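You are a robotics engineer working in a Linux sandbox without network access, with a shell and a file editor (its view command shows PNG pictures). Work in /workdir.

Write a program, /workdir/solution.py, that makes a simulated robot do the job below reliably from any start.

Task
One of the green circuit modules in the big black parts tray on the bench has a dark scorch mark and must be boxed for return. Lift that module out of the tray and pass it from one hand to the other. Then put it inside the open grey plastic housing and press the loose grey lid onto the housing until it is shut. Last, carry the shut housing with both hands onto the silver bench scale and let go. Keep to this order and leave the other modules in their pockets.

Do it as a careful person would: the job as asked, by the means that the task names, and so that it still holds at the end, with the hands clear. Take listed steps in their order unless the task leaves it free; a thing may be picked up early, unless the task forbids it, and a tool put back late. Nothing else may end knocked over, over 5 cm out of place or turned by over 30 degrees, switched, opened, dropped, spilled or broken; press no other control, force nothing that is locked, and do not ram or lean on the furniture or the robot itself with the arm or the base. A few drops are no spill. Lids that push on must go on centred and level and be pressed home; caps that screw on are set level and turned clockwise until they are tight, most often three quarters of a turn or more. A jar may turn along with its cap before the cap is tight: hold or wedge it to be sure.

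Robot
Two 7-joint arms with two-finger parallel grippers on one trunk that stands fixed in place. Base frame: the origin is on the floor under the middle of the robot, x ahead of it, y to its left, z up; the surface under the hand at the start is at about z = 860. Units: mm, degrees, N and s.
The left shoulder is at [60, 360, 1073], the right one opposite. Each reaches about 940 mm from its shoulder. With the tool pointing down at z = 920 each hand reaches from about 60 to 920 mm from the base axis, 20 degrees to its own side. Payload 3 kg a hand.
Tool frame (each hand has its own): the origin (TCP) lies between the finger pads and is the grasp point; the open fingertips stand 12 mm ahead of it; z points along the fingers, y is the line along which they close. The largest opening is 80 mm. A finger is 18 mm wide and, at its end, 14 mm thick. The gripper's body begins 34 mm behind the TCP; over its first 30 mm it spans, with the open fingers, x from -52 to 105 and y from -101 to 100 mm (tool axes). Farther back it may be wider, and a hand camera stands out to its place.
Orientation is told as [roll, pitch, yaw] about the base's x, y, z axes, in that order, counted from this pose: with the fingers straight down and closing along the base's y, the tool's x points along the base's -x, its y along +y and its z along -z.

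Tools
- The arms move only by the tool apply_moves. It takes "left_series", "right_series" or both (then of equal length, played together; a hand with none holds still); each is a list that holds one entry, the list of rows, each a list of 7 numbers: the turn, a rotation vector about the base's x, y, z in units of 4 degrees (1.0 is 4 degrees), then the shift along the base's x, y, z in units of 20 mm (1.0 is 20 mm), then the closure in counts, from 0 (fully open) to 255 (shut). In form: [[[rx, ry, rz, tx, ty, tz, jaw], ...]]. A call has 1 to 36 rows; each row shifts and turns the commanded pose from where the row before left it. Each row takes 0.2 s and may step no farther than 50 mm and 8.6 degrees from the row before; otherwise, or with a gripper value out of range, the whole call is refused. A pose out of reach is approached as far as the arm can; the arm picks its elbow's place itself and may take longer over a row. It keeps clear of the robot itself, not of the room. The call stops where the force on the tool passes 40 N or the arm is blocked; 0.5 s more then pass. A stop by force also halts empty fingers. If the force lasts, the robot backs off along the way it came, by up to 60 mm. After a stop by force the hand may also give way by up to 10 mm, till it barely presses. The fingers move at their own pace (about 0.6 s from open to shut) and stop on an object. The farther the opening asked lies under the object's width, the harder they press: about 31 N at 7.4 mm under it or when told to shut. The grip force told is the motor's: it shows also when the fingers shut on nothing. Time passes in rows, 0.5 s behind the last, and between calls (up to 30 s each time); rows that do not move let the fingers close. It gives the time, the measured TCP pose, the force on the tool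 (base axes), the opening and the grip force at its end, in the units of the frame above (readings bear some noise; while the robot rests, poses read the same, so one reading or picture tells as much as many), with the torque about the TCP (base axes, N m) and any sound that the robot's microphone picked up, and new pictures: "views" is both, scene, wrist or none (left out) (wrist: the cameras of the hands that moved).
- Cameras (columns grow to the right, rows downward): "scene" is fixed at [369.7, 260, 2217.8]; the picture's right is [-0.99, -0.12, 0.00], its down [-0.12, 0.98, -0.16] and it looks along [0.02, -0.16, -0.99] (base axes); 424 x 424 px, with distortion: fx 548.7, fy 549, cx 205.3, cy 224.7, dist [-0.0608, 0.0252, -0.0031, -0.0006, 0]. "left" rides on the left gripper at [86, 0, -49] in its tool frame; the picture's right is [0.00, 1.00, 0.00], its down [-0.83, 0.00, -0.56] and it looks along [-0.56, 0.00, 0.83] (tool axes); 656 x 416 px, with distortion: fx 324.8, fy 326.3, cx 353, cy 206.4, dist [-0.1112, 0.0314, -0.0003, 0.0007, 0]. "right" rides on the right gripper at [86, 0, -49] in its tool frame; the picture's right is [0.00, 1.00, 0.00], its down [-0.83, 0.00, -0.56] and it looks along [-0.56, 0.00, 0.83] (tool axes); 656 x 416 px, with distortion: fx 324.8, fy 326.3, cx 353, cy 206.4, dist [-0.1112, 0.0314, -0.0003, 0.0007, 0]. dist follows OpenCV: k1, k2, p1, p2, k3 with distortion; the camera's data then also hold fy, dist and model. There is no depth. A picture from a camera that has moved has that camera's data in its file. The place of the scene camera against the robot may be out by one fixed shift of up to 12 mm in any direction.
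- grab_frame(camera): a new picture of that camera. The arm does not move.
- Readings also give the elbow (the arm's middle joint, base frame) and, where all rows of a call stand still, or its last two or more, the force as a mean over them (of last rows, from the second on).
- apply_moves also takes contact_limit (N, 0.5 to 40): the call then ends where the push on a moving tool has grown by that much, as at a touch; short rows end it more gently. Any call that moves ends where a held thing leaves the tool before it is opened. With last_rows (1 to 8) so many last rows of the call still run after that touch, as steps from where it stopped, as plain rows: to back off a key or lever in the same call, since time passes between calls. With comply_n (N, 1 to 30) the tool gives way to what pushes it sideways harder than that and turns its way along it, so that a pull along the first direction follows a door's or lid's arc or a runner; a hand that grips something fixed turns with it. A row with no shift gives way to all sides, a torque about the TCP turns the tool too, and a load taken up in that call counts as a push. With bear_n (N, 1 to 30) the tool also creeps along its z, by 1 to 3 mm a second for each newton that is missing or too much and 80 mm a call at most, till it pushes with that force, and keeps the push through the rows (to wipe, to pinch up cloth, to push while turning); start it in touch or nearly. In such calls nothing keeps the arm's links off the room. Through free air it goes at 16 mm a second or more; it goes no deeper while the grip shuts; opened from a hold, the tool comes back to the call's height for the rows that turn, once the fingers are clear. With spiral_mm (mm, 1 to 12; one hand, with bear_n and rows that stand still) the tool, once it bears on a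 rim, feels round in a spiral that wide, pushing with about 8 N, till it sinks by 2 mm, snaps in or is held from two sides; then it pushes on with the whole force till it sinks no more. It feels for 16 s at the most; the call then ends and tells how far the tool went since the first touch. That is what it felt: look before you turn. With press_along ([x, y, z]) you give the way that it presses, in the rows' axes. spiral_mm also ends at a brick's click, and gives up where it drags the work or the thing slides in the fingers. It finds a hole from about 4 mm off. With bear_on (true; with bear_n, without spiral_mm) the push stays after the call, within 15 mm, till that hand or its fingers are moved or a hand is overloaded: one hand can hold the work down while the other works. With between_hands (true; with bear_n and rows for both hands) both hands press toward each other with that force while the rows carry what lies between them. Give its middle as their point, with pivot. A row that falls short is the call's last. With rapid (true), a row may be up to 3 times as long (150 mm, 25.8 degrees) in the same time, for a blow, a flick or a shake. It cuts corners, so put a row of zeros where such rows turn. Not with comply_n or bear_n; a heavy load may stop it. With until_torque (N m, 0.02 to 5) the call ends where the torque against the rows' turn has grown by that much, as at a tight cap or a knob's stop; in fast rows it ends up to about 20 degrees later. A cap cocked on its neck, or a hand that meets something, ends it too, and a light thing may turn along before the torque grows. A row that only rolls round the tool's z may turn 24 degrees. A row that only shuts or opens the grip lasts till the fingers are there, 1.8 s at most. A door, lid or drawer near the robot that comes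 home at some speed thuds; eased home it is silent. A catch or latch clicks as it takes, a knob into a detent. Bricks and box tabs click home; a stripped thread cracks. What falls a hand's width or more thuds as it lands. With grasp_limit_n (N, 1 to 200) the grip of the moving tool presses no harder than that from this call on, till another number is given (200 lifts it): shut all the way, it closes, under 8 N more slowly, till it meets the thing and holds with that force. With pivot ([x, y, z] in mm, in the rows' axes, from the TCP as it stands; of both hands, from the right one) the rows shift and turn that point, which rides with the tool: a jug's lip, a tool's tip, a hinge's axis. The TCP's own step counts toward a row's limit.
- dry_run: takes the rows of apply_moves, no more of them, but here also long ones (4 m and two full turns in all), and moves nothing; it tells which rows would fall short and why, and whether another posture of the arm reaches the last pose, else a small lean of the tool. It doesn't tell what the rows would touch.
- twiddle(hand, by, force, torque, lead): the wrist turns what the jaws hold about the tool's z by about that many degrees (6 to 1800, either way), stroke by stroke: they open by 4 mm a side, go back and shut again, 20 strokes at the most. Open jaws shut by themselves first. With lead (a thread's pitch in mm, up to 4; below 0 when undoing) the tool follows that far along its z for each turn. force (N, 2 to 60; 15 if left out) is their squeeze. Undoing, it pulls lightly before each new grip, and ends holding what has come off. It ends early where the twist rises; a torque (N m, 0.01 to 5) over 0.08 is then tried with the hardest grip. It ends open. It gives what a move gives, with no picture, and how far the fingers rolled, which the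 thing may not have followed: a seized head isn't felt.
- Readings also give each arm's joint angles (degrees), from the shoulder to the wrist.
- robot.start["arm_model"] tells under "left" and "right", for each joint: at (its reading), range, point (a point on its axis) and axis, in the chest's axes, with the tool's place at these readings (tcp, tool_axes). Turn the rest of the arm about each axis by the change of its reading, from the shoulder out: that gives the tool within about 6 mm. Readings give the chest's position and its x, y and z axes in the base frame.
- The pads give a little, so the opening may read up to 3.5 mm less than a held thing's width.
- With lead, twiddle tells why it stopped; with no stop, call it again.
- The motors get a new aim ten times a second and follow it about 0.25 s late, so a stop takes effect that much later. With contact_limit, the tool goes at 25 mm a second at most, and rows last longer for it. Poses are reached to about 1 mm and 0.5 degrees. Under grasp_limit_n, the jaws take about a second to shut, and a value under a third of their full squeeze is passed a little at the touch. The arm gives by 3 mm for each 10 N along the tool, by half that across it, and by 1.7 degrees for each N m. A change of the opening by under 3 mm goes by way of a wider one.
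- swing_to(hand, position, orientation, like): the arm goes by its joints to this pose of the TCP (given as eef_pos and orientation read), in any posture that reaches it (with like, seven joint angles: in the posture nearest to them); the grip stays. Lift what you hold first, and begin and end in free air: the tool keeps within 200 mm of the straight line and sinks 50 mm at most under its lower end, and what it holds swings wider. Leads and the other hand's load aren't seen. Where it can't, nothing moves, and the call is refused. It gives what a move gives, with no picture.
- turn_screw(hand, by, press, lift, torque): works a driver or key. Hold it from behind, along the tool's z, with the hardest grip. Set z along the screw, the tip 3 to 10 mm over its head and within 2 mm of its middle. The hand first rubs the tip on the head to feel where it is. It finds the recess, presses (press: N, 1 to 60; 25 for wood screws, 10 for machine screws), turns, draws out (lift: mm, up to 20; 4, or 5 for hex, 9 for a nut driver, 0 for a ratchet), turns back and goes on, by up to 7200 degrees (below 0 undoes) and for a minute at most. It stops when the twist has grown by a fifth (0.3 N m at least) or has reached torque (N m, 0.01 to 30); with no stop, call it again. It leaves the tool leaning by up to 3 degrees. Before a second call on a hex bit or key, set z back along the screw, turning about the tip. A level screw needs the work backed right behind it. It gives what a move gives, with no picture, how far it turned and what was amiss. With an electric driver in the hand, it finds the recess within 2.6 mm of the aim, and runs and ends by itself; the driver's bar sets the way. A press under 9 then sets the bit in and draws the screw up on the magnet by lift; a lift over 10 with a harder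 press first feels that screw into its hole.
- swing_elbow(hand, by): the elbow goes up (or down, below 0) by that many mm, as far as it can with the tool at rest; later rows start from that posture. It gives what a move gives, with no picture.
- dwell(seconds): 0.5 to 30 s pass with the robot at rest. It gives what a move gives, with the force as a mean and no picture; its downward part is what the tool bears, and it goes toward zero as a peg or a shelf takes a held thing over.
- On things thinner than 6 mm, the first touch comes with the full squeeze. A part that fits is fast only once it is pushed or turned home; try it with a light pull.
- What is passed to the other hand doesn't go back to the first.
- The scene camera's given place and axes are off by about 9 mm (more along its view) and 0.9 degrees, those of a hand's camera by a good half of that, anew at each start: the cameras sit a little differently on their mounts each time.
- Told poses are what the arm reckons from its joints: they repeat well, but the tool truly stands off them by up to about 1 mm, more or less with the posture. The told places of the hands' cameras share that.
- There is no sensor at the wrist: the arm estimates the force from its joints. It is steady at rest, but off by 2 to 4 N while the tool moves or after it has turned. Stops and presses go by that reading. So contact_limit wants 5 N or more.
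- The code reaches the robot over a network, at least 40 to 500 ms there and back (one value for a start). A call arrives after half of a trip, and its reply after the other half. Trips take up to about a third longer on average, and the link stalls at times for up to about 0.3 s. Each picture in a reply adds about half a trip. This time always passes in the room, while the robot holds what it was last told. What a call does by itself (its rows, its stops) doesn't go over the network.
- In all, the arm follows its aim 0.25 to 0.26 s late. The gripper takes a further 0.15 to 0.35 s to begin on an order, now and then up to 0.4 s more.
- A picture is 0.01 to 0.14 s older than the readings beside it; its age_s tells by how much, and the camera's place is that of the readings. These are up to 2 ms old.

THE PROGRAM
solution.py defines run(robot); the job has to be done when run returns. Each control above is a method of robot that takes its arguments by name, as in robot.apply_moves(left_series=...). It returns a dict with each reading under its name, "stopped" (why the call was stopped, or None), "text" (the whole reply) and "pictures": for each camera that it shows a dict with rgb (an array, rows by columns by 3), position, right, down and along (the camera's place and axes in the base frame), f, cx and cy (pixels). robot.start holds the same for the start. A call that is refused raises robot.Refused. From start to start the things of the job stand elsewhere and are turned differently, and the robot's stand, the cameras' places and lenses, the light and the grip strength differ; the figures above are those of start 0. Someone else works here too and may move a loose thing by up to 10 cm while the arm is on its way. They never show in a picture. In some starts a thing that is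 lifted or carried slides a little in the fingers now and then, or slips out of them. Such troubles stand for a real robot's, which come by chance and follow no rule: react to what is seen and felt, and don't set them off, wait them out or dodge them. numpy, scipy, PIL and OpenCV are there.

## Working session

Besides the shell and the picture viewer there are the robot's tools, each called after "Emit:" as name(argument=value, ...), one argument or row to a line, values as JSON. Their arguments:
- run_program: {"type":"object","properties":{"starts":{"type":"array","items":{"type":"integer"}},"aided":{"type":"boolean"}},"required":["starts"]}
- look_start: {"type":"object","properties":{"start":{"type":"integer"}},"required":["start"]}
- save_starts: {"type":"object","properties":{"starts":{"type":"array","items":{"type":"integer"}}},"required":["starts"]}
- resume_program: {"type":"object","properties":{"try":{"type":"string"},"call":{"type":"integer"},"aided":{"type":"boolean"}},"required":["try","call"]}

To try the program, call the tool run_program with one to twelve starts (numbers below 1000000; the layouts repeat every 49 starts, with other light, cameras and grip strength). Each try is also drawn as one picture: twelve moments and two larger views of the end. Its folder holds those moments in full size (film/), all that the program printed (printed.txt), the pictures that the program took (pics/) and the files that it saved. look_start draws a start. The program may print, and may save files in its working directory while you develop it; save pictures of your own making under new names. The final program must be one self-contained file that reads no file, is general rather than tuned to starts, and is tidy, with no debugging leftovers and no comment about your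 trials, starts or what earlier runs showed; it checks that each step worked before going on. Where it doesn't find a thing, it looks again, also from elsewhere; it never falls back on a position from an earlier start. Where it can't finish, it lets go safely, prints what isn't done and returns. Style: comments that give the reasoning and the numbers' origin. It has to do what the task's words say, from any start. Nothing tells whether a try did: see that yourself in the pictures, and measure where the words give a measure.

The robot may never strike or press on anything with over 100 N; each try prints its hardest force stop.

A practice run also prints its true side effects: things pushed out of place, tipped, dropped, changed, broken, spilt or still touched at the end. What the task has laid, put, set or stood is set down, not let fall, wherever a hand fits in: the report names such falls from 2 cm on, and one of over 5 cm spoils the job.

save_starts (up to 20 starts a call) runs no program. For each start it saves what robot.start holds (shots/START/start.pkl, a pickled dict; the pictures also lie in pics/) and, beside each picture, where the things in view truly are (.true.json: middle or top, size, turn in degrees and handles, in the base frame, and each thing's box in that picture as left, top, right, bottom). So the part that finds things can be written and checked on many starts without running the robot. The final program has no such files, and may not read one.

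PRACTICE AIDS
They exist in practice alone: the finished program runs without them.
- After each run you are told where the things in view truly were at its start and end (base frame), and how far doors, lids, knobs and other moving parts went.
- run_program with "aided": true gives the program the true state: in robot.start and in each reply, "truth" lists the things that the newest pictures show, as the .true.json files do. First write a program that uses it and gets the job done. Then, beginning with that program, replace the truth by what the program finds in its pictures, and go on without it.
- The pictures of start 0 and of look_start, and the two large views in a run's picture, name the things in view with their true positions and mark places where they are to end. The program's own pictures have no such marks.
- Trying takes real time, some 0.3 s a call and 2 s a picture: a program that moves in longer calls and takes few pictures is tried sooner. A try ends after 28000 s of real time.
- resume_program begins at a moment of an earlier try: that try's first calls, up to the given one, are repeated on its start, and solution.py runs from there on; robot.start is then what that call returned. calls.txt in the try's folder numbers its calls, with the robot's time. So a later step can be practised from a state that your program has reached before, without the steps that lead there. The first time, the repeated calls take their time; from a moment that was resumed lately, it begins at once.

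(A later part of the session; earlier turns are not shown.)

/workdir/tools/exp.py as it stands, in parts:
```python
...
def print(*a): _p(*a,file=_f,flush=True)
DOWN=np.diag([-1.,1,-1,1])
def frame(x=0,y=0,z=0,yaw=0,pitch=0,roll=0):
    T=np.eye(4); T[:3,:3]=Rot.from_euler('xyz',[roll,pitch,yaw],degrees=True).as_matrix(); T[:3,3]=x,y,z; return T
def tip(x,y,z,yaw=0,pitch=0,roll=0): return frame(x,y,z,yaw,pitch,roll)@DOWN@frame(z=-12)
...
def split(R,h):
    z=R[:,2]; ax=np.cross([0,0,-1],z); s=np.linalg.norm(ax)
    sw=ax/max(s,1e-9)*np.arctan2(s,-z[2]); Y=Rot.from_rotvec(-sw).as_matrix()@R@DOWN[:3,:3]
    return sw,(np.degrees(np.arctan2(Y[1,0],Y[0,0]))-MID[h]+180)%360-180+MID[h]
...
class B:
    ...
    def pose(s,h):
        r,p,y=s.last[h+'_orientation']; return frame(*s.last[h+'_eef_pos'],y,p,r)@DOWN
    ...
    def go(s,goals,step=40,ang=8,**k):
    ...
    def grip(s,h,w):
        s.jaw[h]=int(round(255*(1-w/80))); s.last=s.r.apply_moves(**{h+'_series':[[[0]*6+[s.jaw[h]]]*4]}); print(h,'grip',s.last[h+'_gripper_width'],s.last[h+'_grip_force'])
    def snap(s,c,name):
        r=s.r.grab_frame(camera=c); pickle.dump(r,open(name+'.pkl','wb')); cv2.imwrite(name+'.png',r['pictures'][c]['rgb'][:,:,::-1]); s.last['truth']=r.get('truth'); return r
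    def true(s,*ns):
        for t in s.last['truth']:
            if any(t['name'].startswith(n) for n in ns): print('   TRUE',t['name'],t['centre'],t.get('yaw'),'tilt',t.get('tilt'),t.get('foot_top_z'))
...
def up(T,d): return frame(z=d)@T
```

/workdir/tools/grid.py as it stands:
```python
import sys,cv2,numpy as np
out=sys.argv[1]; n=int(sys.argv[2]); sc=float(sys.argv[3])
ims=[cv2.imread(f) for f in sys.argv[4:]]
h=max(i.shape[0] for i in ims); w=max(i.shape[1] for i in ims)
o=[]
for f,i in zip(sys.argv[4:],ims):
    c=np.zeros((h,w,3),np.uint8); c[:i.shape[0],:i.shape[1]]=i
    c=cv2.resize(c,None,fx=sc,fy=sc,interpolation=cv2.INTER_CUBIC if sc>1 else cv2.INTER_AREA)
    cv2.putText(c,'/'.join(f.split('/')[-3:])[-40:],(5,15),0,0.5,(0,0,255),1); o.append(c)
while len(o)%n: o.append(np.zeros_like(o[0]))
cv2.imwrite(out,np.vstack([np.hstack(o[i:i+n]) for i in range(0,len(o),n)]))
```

View /workdir/view/a.png

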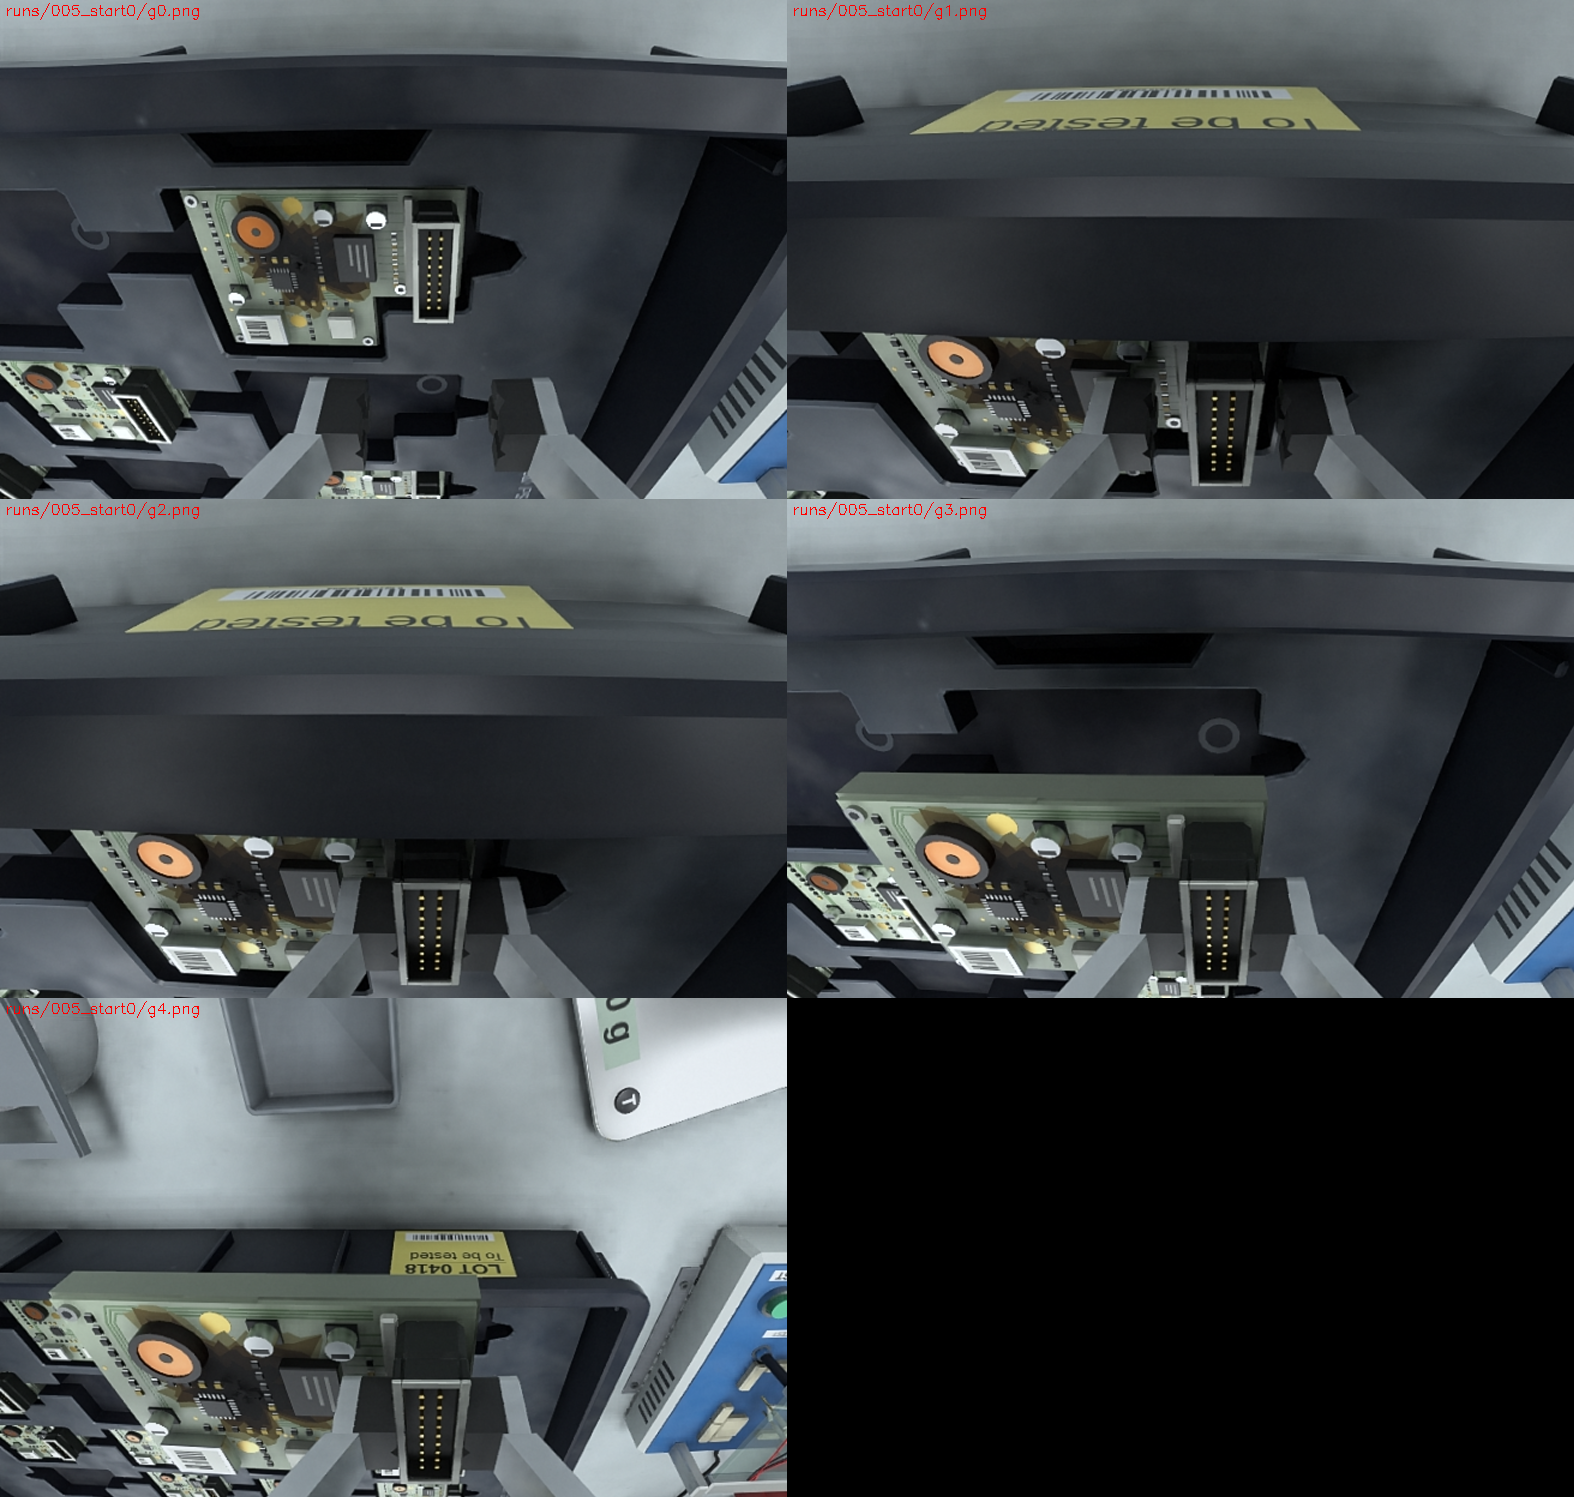

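```bash
cd /workdir; python3 tools/grid.py view/a.png 3 0.9 $(ls runs/005_start0/v*.png | head -7) runs/007_start0/h1.png runs/007_start0/h2.png; grep -n "tip(" runs/007_start0/solution.py runs/008_start0/solution.py | head -20
```

```text
runs/008_start0/solution.py:8:def tip(x,y,z,yaw=0,pitch=0,roll=0): return frame(x,y,z,yaw,pitch,roll)@DOWN@frame(z=-12)
runs/008_start0/solution.py:55:    b.go({R:tip(430,-400,1120,0)})
runs/008_start0/solution.py:58:    b.go({L:tip(555,150,1000)}); b.go({L:tip(555,150,880)},step=6,contact_limit=6); b.go({L:tip(555,150,1000)})
runs/008_start0/solution.py:59:    b.go({L:tip(555,150,1000,-180)}); b.go({L:tip(510,150,1000,-180)}); b.go({L:tip(510,150,880,-180)},step=6,contact_limit=6); b.go({L:tip(510,150,1020,-180)})
runs/008_start0/solution.py:63:    g=tip(0,-62.5,22,-90+90)
runs/008_start0/solution.py:68:    gA=tip(-28,43,19,0,-14); b.grip(L,30)
runs/008_start0/solution.py:72:    gB=tip(28,-18.5,4,180,-20)
runs/008_start0/solution.py:74:    b.grip(R,0); b.grip(L,30); b.go({L:M2@frame(-30,0,25)@gA},step=10); b.go({L:tip(440,330,1100,-90,-20)}); b.snap(L,'s1'); b.true('scor')
```

View /workdir/view/a.png

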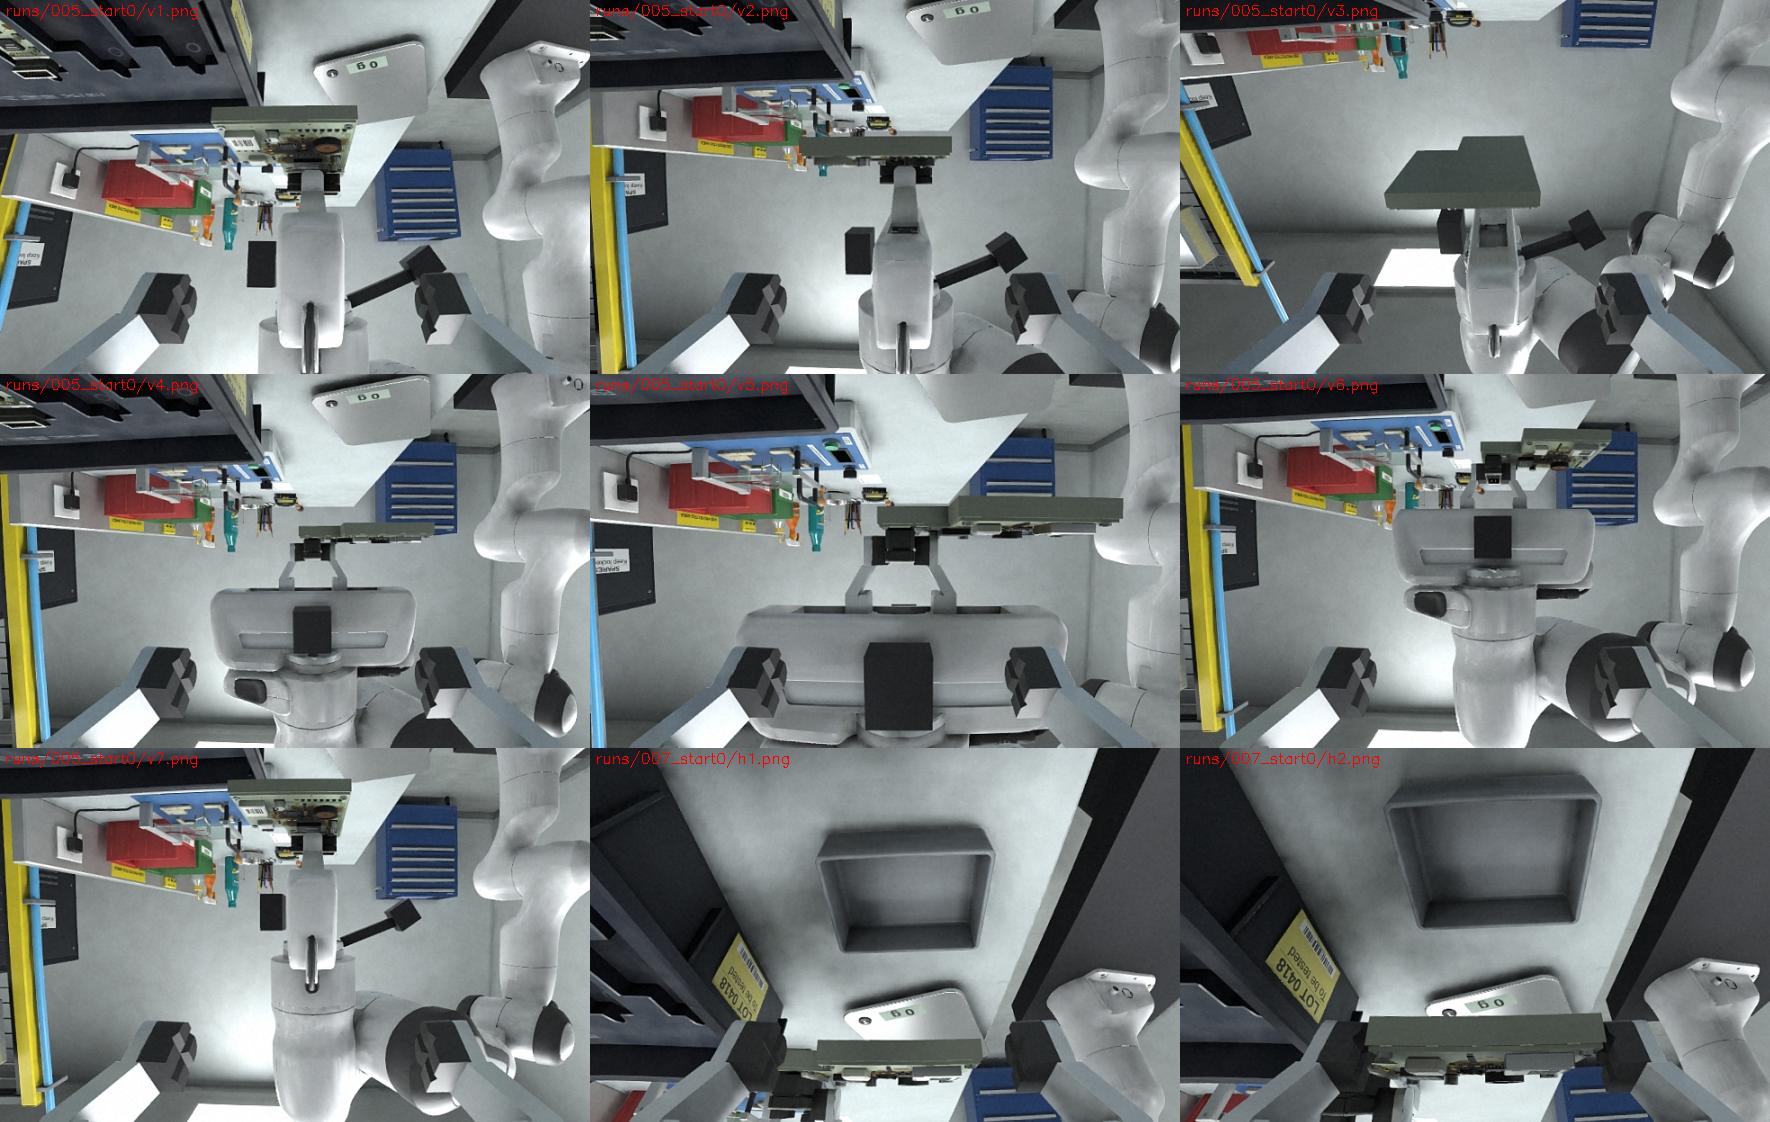

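```bash
cd /workdir; cat runs/009_start0/calls.txt | cut -c1-150 | tail -n 45; grep -n "TRUE module h" runs/009_start0/log.txt | head
```

```text
36 76.4 s apply_moves
37 78.4 s apply_moves
38 78.6 s grab_frame
39 80.6 s apply_moves
40 80.8 s grab_frame
41 83.0 s apply_moves
42 83.2 s grab_frame
43 83.5 s grab_frame
44 85.7 s apply_moves
45 91.2 s apply_moves
46 92.3 s apply_moves
47 94.0 s apply_moves
48 95.7 s apply_moves
49 97.2 s apply_moves
50 100.3 s apply_moves
51 102.0 s apply_moves
52 102.2 s grab_frame
53 104.2 s apply_moves
54 104.4 s grab_frame
55 106.4 s apply_moves
56 106.6 s grab_frame
57 108.6 s apply_moves
58 110.3 s apply_moves
59 111.9 s apply_moves
60 114.4 s apply_moves
61 115.6 s apply_moves
62 118.0 s apply_moves
63 119.1 s apply_moves
64 119.3 s grab_frame
65 121.5 s apply_moves
66 123.4 s apply_moves
67 129.3 s apply_moves
68 131.2 s apply_moves
69 132.6 s apply_moves
70 137.7 s apply_moves
71 137.9 s grab_frame
72 140.3 s apply_moves
73 142.4 s apply_moves
74 142.6 s grab_frame
75 146.8 s apply_moves
76 147.0 s grab_frame
77 148.0 s apply_moves
78 149.5 s apply_moves
79 151.6 s apply_moves
80 151.8 s grab_frame
9:   TRUE module housing [430.0, 10.0, 879.0] 149.0 tilt 0 [860.0, 898.0]
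12:   TRUE module housing [435.0, 9.0, 879.0] 150.0 tilt 0 [860.0, 898.0]
15:   TRUE module housing [439.0, 8.0, 879.0] 149.0 tilt 0 [860.0, 898.0]
19:   TRUE module housing [440.0, 9.0, 879.0] 149.0 tilt 0 [860.0, 898.0]
23:   TRUE module housing [439.0, 9.0, 879.0] 149.0 tilt 0 [860.0, 898.0]
30:   TRUE module housing [440.0, 9.0, 879.0] 149.0 tilt 0 [860.0, 898.0]
44:   TRUE module housing [440.0, 9.0, 879.0] 149.0 tilt 0 [860.0, 898.0]
71:   TRUE module housing [441.0, 10.0, 913.0] 149.0 tilt 0 [893.0, 932.0]
74:   TRUE module housing [460.0, 248.0, 897.0] 157.0 tilt 0 [878.0, 916.0]
77:   TRUE module housing [460.0, 248.0, 897.0] 157.0 tilt 0 [878.0, 916.0]
```

```bash
cd /workdir; cat tools/exp.py > solution.py; cat >> solution.py <<'E'
import time
def run(robot):
    b=B(robot); L,R='left','right'
    b.snap('scene','s0')
    H=frame(440,9,860,149); S=frame(458,314,878,23)
    def hands(H,gap,lean=8,w=26):
        out={}
        for h,s in ((L,1),(R,-1)):
            # frame at corner, x pointing inward
            C=H@frame(51*s,-64*s,0,-45+(180 if s>0 else 0))
            out[h]=C@frame(w/2-gap,0,13,0,-lean)@DOWN@frame(9,0,-12)
        return out
    b.grip(R,44); b.grip(L,44)
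    b.go({R:tip(440,-200,1020,100)}); b.go({L:tip(440,250,1020,-76)})
    b.go(hands(up(H,100),10)); b.snap(L,'s1'); b.snap(R,'s2'); b.go(hands(up(H,40),10),step=15); b.go(hands(H,10),step=8,contact_limit=6)
    b.go(hands(H,0),step=3); b.snap(R,'s3'); b.true('housing l','module h')
    b.jaw={L:255,R:255}
    b.last=robot.apply_moves(left_series=[[[0]*6+[255]]*8],right_series=[[[0]*6+[255]]*8],grasp_limit_n=12); print(b.last['text'])
    b.snap(R,'s4'); b.true('housing l','module h')
    def show():
        print([b.last[h+k] for h in (L,R) for k in ('_eef_pos','_contact_force','_gripper_width','_grip_force','_joint angles')],b.last['text'].split('chest axes')[1].split('\n')[1:])
    def carry(d,n,yaw=0):
        piv=(b.pose(L)[:3,3]+b.pose(R)[:3,3])/2-b.pose(R)[:3,3]
        a={h+'_series':[[[0,0,yaw/n/4,*map(float,np.array(d)/n/20),b.jaw[h]]]*n] for h in (L,R)}
        try: print('dry',robot.dry_run(**a,pivot=list(map(float,piv)))['text'])
        except Exception as e: print('dry refused',e)
        b.last=robot.apply_moves(**a,pivot=list(map(float,piv)))
        show()
    carry([0,0,45],7); b.snap(R,'s6'); b.true('housing l','module h')
    carry(S[:3,3]*[1,1,0]-H[:3,3]*[1,1,0],20,-15); b.snap(R,'s7'); b.snap(L,'s8'); b.true('housing l','module h')
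    carry([0,0,-28],6)
    b.grip(R,44); b.grip(L,44)
    u=b.pose(L)[:3,3]-b.pose(R)[:3,3]; u/=np.linalg.norm(u)
    b.go({L:frame(*u*12)@b.pose(L),R:frame(*-u*12)@b.pose(R)},step=3)
    b.go({L:up(b.pose(L),100),R:up(b.pose(R),100)},step=15); b.snap(R,'s9');b.true('housing l','module h')
E
```

```text
(no output)
```

Emit:
resume_program(
  try="009_start0",
  call=64,
  aided=true,
)

```text
start 0: the program ran to its end; ended at 159 s after 28 calls; force stops 0; side effects: none; picture: runs/010_start0/film.png
truly, at the start (base frame, mm): scorched control module middle [684.0, 54.0, 924.0], turned 0.0 degrees; module housing middle [433.0, -11.0, 879.0], turned 92.0 degrees; bench scale middle [409.0, 260.0, 869.0], turned 21.0 degrees; housing lid middle [450.0, -230.0, 913.0], turned -90.0 degrees; bench scale tare button middle [491.0, 200.0, 879.0], slid to -0.0 (shut 0.0, open 2.0); yellow lot label middle [602.0, 79.0, 906.0], turned -90.0 degrees; green test button middle [645.0, 367.0, 921.0], slid to -0.0 (shut 0.0, open 4.0); control module middle [684.0, -267.0, 924.0], turned 0.0 degrees; duct tape middle [430.0, -230.0, 884.0], turned -90.0 degrees; control module middle [684.0, -426.0, 924.0], turned 0.0 degrees; tester lid middle [796.0, 445.0, 963.0], turned to 0.0 degrees (shut 0.0, open 100.0); sprung test probes middle [785.0, 444.0, 935.0], slid to -0.0 (shut 0.0, open 5.0); tester power switch middle [645.0, 525.0, 927.0], turned to 0.0 degrees (shut 0.0, open 90.0); control module middle [787.0, -106.0, 924.0], turned 0.0 degrees; control module middle [786.0, -426.0, 924.0], turned 0.0 degrees; control module middle [890.0, 53.0, 924.0], turned 0.0 degrees
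truly, at the end (base frame, mm): scorched control module middle [465.0, 305.0, 897.0], turned -57.0 degrees; module housing middle [466.0, 303.0, 897.0], turned 123.0 degrees; bench scale middle [458.0, 314.0, 869.0], turned 23.0 degrees; housing lid middle [466.0, 303.0, 914.0], turned -57.0 degrees; bench scale tare button middle [542.0, 256.0, 879.0], slid to -0.0 (shut 0.0, open 2.0); green test button middle [645.0, 367.0, 921.0], slid to -0.0 (shut 0.0, open 4.0); tester power switch middle [645.0, 525.0, 927.0], turned to 0.0 degrees (shut 0.0, open 90.0); yellow lot label middle [602.0, 79.0, 906.0], turned -90.0 degrees; sprung test probes middle [785.0, 444.0, 935.0], slid to -0.0 (shut 0.0, open 5.0); tester lid middle [796.0, 445.0, 963.0], turned to 0.0 degrees (shut 0.0, open 100.0)
truly, parts that move: bench scale tare button slides from 0 (shut) to 2 (open) mm: -0 at the start, -0 to -0 on the way, -0 at the end; green test button slides from 0 (shut) to 4 (open) mm: -0 at the start, -0 to -0 on the way, -0 at the end; tester lid turns from 0 (shut) to 100 (open) degrees: 0 at the start, 0 to 0 on the way, 0 at the end; sprung test probes slides from 0 (shut) to 5 (open) mm: -0 at the start, -0 to -0 on the way, -0 at the end; tester power switch turns from 0 (shut) to 90 (open) degrees: 0 at the start, 0 to 0 on the way, 0 at the end; right bench drawer slides from 0 (shut) to 220 (open) mm: 0 at the start, 0 to 0 on the way, 0 at the end
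```

```bash
cd /workdir; cat runs/010_start0/log.txt | cut -c1-420; python3 tools/grid.py view/a.png 3 0.8 runs/010_start0/s{1,2,3,4,6,7,8,9}.png
```

```text
right grip 44.2 0.0
left grip 43.8 0.0
right [ 440. -200. 1032.] err [-1.1  0.   0.1] 0.8 F [0.8, -2.1, 3.6] w 44.2 J [34, -21, -11, 147, -4, 54, -74]
left [ 440.  250. 1032.] err [-0.8 -0.2  0.6] 0.4 F [1.3, 0.9, 0.3] w 43.8 J [-6, -26, 22, 150, 12, 55, -69]
left [427.4  97.5 983.6] err [ 0.1 -0.3 -1. ] 0.5 F [1.5, 0.7, -1.1] w 43.8 J [2, -13, 32, 147, 19, 40, -56]
right [452.6 -79.5 983.6] err [ 0.  -0.  -0.7] 0.2 F [0.2, -1.0, 1.9] w 44.2 J [42, -5, -8, 140, 10, 43, -77]
left [427.4  97.5 923.6] err [ 0.3 -0.5  0.7] 0.3 F [-0.3, -0.1, -1.6] w 43.8 J [2, -5, 34, 150, 17, 29, -55]
right [452.6 -79.5 923.6] err [ 0.2 -0.4  0.9] 0.3 F [1.0, -1.1, 4.0] w 44.2 J [41, 2, -7, 142, 14, 34, -81]
left [427.4  97.5 883.6] err [ 0.5  0.7 -0. ] 0.6 F [0.8, -0.4, 3.0] w 43.8 J [2, 3, 33, 150, 10, 22, -50]
right [452.6 -79.5 883.6] err [ 0.4  0.1 -0.2] 0.3 F [-1.3, 0.8, -1.3] w 44.2 J [41, 7, -6, 142, 17, 29, -84]
left [429.8  87.8 883.6] err [ 0.3 -0.5 -0. ] 0.2 F [1.7, 1.5, 0.7] w 43.8 J [2, 4, 33, 149, 9, 21, -49]
right [450.2 -69.8 883.6] err [-0.4  0.2 -0. ] 0.2 F [0.2, 0.2, -1.4] w 44.2 J [42, 8, -6, 142, 17, 29, -82]
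   TRUE module housing [440.0, 9.0, 879.0] 149.0 tilt 0 [860.0, 898.0]
   TRUE housing lid [440.0, 9.0, 896.0] -30.0 tilt 0 [891.0, 901.0]
time: 139.1
left_eef_pos: [429.9, 89.3, 883.5]
left_orientation: [-0.2, -8.0, -75.8]
left_contact_force: [-1.1, 5.7, 2.0]
left_mean force: [-0.06, 3.96, 1.6]
left_ft_torque: [0.07, 0.06, 0.05]
left_gripper_width: 22.2
left_grip_force: 9.9
left_joint angles: [2.1, 3.9, 33.3, 149.4, 8.7, 21.6, -48.4]
left_elbow: [148.9, 311.0, 1384.2]
right_eef_pos: [450.5, -71.8, 883.6]
right_orientation: [0.1, -7.9, 104.0]
right_contact_force: [0.5, -5.2, -1.0]
right_mean force: [0.28, -2.84, -1.21]
right_ft_torque: [-0.03, -0.01, 0.05]
right_gripper_width: 19.4
right_grip_force: 11.4
right_joint angles: [41.5, 7.5, -5.6, 141.8, 16.9, 28.8, -82.7]
right_elbow: [156.8, -285.0, 1375.0]
left joints allow a turn about the tool's z of: [210.0, -170.0]
right joints allow a turn about the tool's z of: [210.0, -130.0]
chest position: [-0.1, 0.0, 1073.2]
chest axes: [[1.0, 0.0, 0.0], [0.0, 1.0, 0.0], [0.0, 0.0, 1.0]]
   TRUE module housing [440.0, 9.0, 879.0] 149.0 tilt 0 [860.0, 898.0]
   TRUE housing lid [440.0, 9.0, 896.0] -31.0 tilt 0 [891.0, 901.0]
dry every row is in reach
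[[428.9, 90.2, 927.3], [-0.4, 5.9, -1.0], 21.0, 12.2, [2.4, -4.2, 33.7, 148.7, 15.2, 29.7, -52.6], [450.3, -72.2, 928.0], [-0.2, -5.2, -1.7], 17.9, 10.1, [41.2, 1.5, -6.0, 141.1, 12.8, 35.5, -79.0]] []
   TRUE module housing [440.0, 9.0, 923.0] 149.0 tilt 0 [904.0, 942.0]
   TRUE housing lid [440.0, 10.0, 940.0] -31.0 tilt 0 [935.0, 946.0]
dry every row is in reach
[[468.1, 394.7, 928.6], [2.3, 9.9, -1.4], 18.9, 11.0, [-14.8, -8.9, 8.4, 152.5, 15.0, 38.3, -109.6], [447.4, 230.4, 926.8], [-2.0, -8.4, -1.7], 16.0, 9.9, [58.7, 33.2, -3.2, 94.5, 8.3, 46.3, -38.2]] []
   TRUE module housing [458.0, 313.0, 923.0] 134.0 tilt 1 [903.0, 943.0]
   TRUE housing lid [458.0, 313.0, 940.0] -45.0 tilt 1 [934.0, 947.0]
dry every row is in reach
[[468.6, 395.1, 901.6], [0.2, 9.6, 2.1], 18.7, 11.1, [-14.4, -4.7, 8.3, 153.0, 15.7, 33.6, -110.6], [447.2, 230.8, 902.1], [-1.8, -9.1, 3.6], 15.8, 12.0, [60.1, 35.5, -4.7, 94.7, 9.8, 44.1, -39.1]] []
right grip 44.2 0.8
left grip 43.7 0.0
left [469.5 403.8 900.4] err [ 0.2 -0.1 -0.1] 0.0 F [-0.5, -1.1, 0.1] w 43.7 J [-15, -4, 8, 153, 15, 34, -112]
right [445.  222.  900.2] err [-0.6  0.6  0.3] 0.0 F [-2.3, -0.3, -0.6] w 43.8 J [60, 34, -4, 98, 10, 42, -40]
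left [ 469.7  403.7 1000.3] err [-0.7  0.2 -0.8] 0.1 F [-1.1, 1.5, 0.2] w 43.7 J [-18, -18, 9, 148, 14, 51, -109]
right [ 444.4  222.6 1000.5] err [ 0.5 -0.2 -0.5] 0.1 F [-0.8, 1.7, -2.0] w 43.8 J [59, 26, -4, 94, 8, 53, -38]
   TRUE module housing [466.0, 303.0, 897.0] 123.0 tilt 0 [878.0, 916.0]
   TRUE housing lid [466.0, 303.0, 914.0] -57.0 tilt 0 [909.0, 919.0]
```

View /workdir/view/a.png

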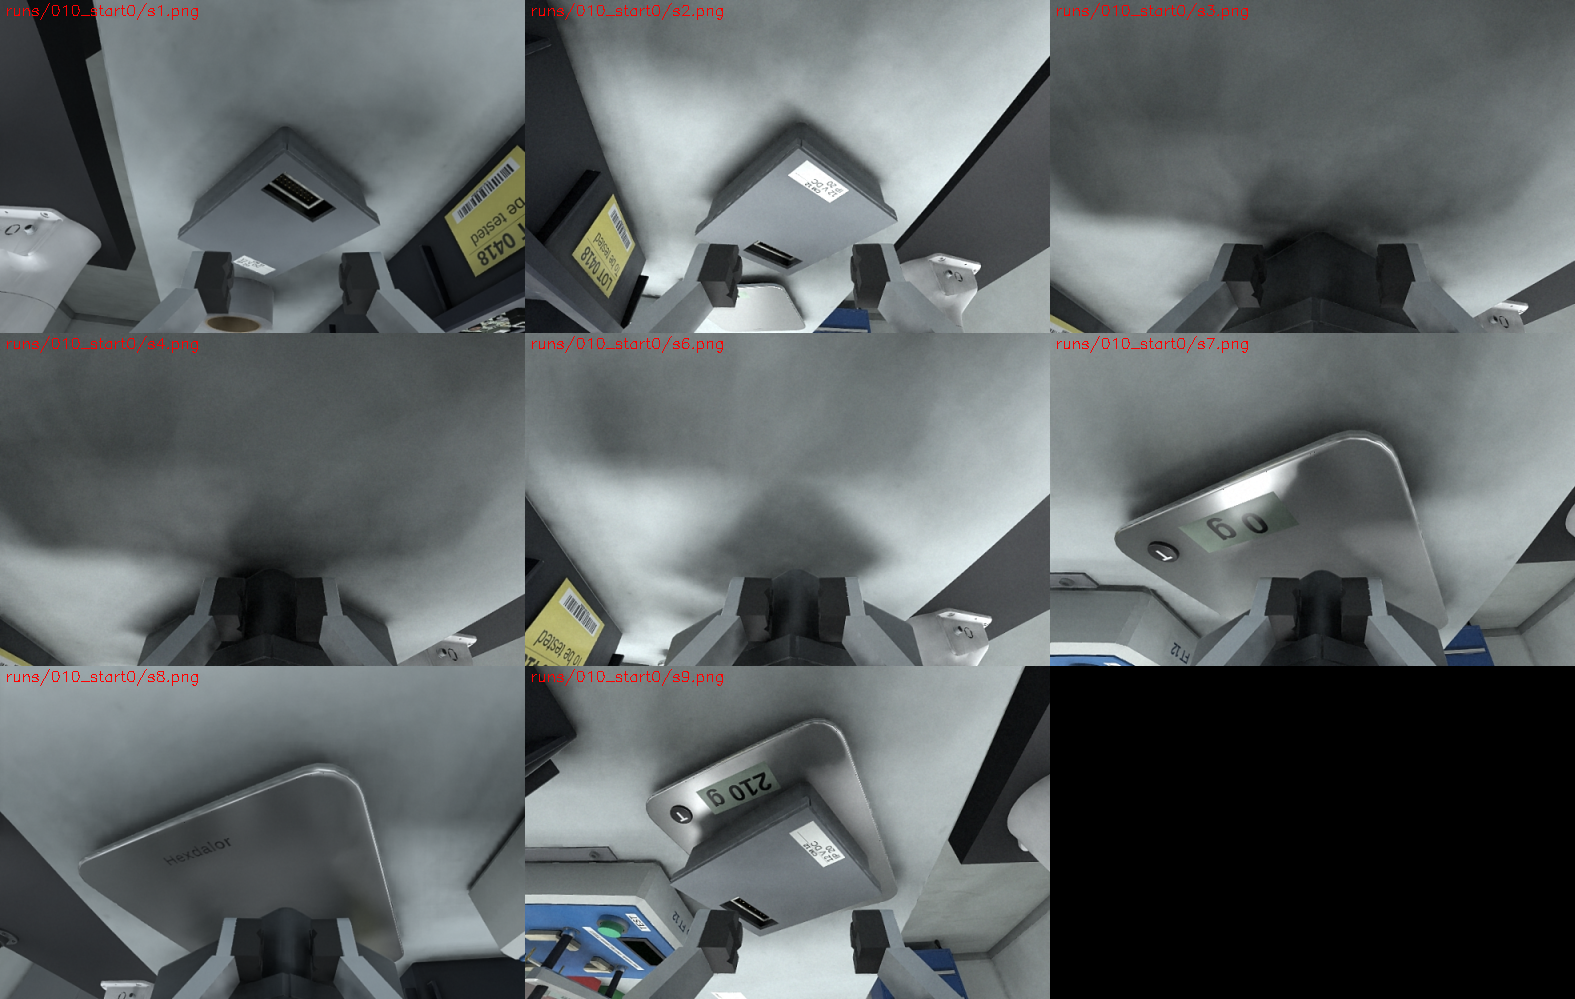

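```bash
cd /workdir
df -h /workdir | tail -1; ls runs/010_start0/pics | head; cat runs/010_start0/pics/*_right.json | head -c 900; du -sh runs/010_start0; cat runs/010_start0/calls.txt | tail -3
```

```text
/dev/vda        252G  1.7G   80G   3% /
086_left.json
086_left.png
087_scene.json
087_scene.png
094_left.json
094_left.png
095_right.json
095_right.png
100_right.json
100_right.png
{"position": [474.1, -169.5, 1020.6], "right": [-0.9709, -0.2395, -0.0001], "down": [-0.178, 0.7212, 0.6695], "along": [-0.1602, 0.6501, -0.7428], "f": 324.8, "cx": 353.0, "cy": 206.4, "fy": 326.3, "dist": [-0.1112, 0.0314, -0.0003, 0.0007, 0], "model": "radial", "age_s": 0.039}{"position": [471.2, -158.8, 921.4], "right": [-0.9706, -0.241, 0.0005], "down": [-0.1789, 0.7216, 0.6688], "along": [-0.1616, 0.649, -0.7435], "f": 324.8, "cx": 353.0, "cy": 206.4, "fy": 326.3, "dist": [-0.1112, 0.0314, -0.0003, 0.0007, 0], "model": "radial", "age_s": 0.021}{"position": [472.0, -161.2, 920.9], "right": [-0.9702, -0.2425, 0.0027], "down": [-0.1782, 0.7204, 0.6702], "along": [-0.1645, 0.6498, -0.7422], "f": 324.8, "cx": 353.0, "cy": 206.4, "fy": 326.3, "dist": [-0.1112, 0.0314, -0.0003, 0.0007, 0], "model": "radial", "age_s": 0.021}{"position": [472.3, -161.7, 965.4], "right": [-0.9705, -0.2413, 0.17M	runs/010_start0
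90 156.7 s apply_moves
91 158.8 s apply_moves
92 159.0 s grab_frame
```

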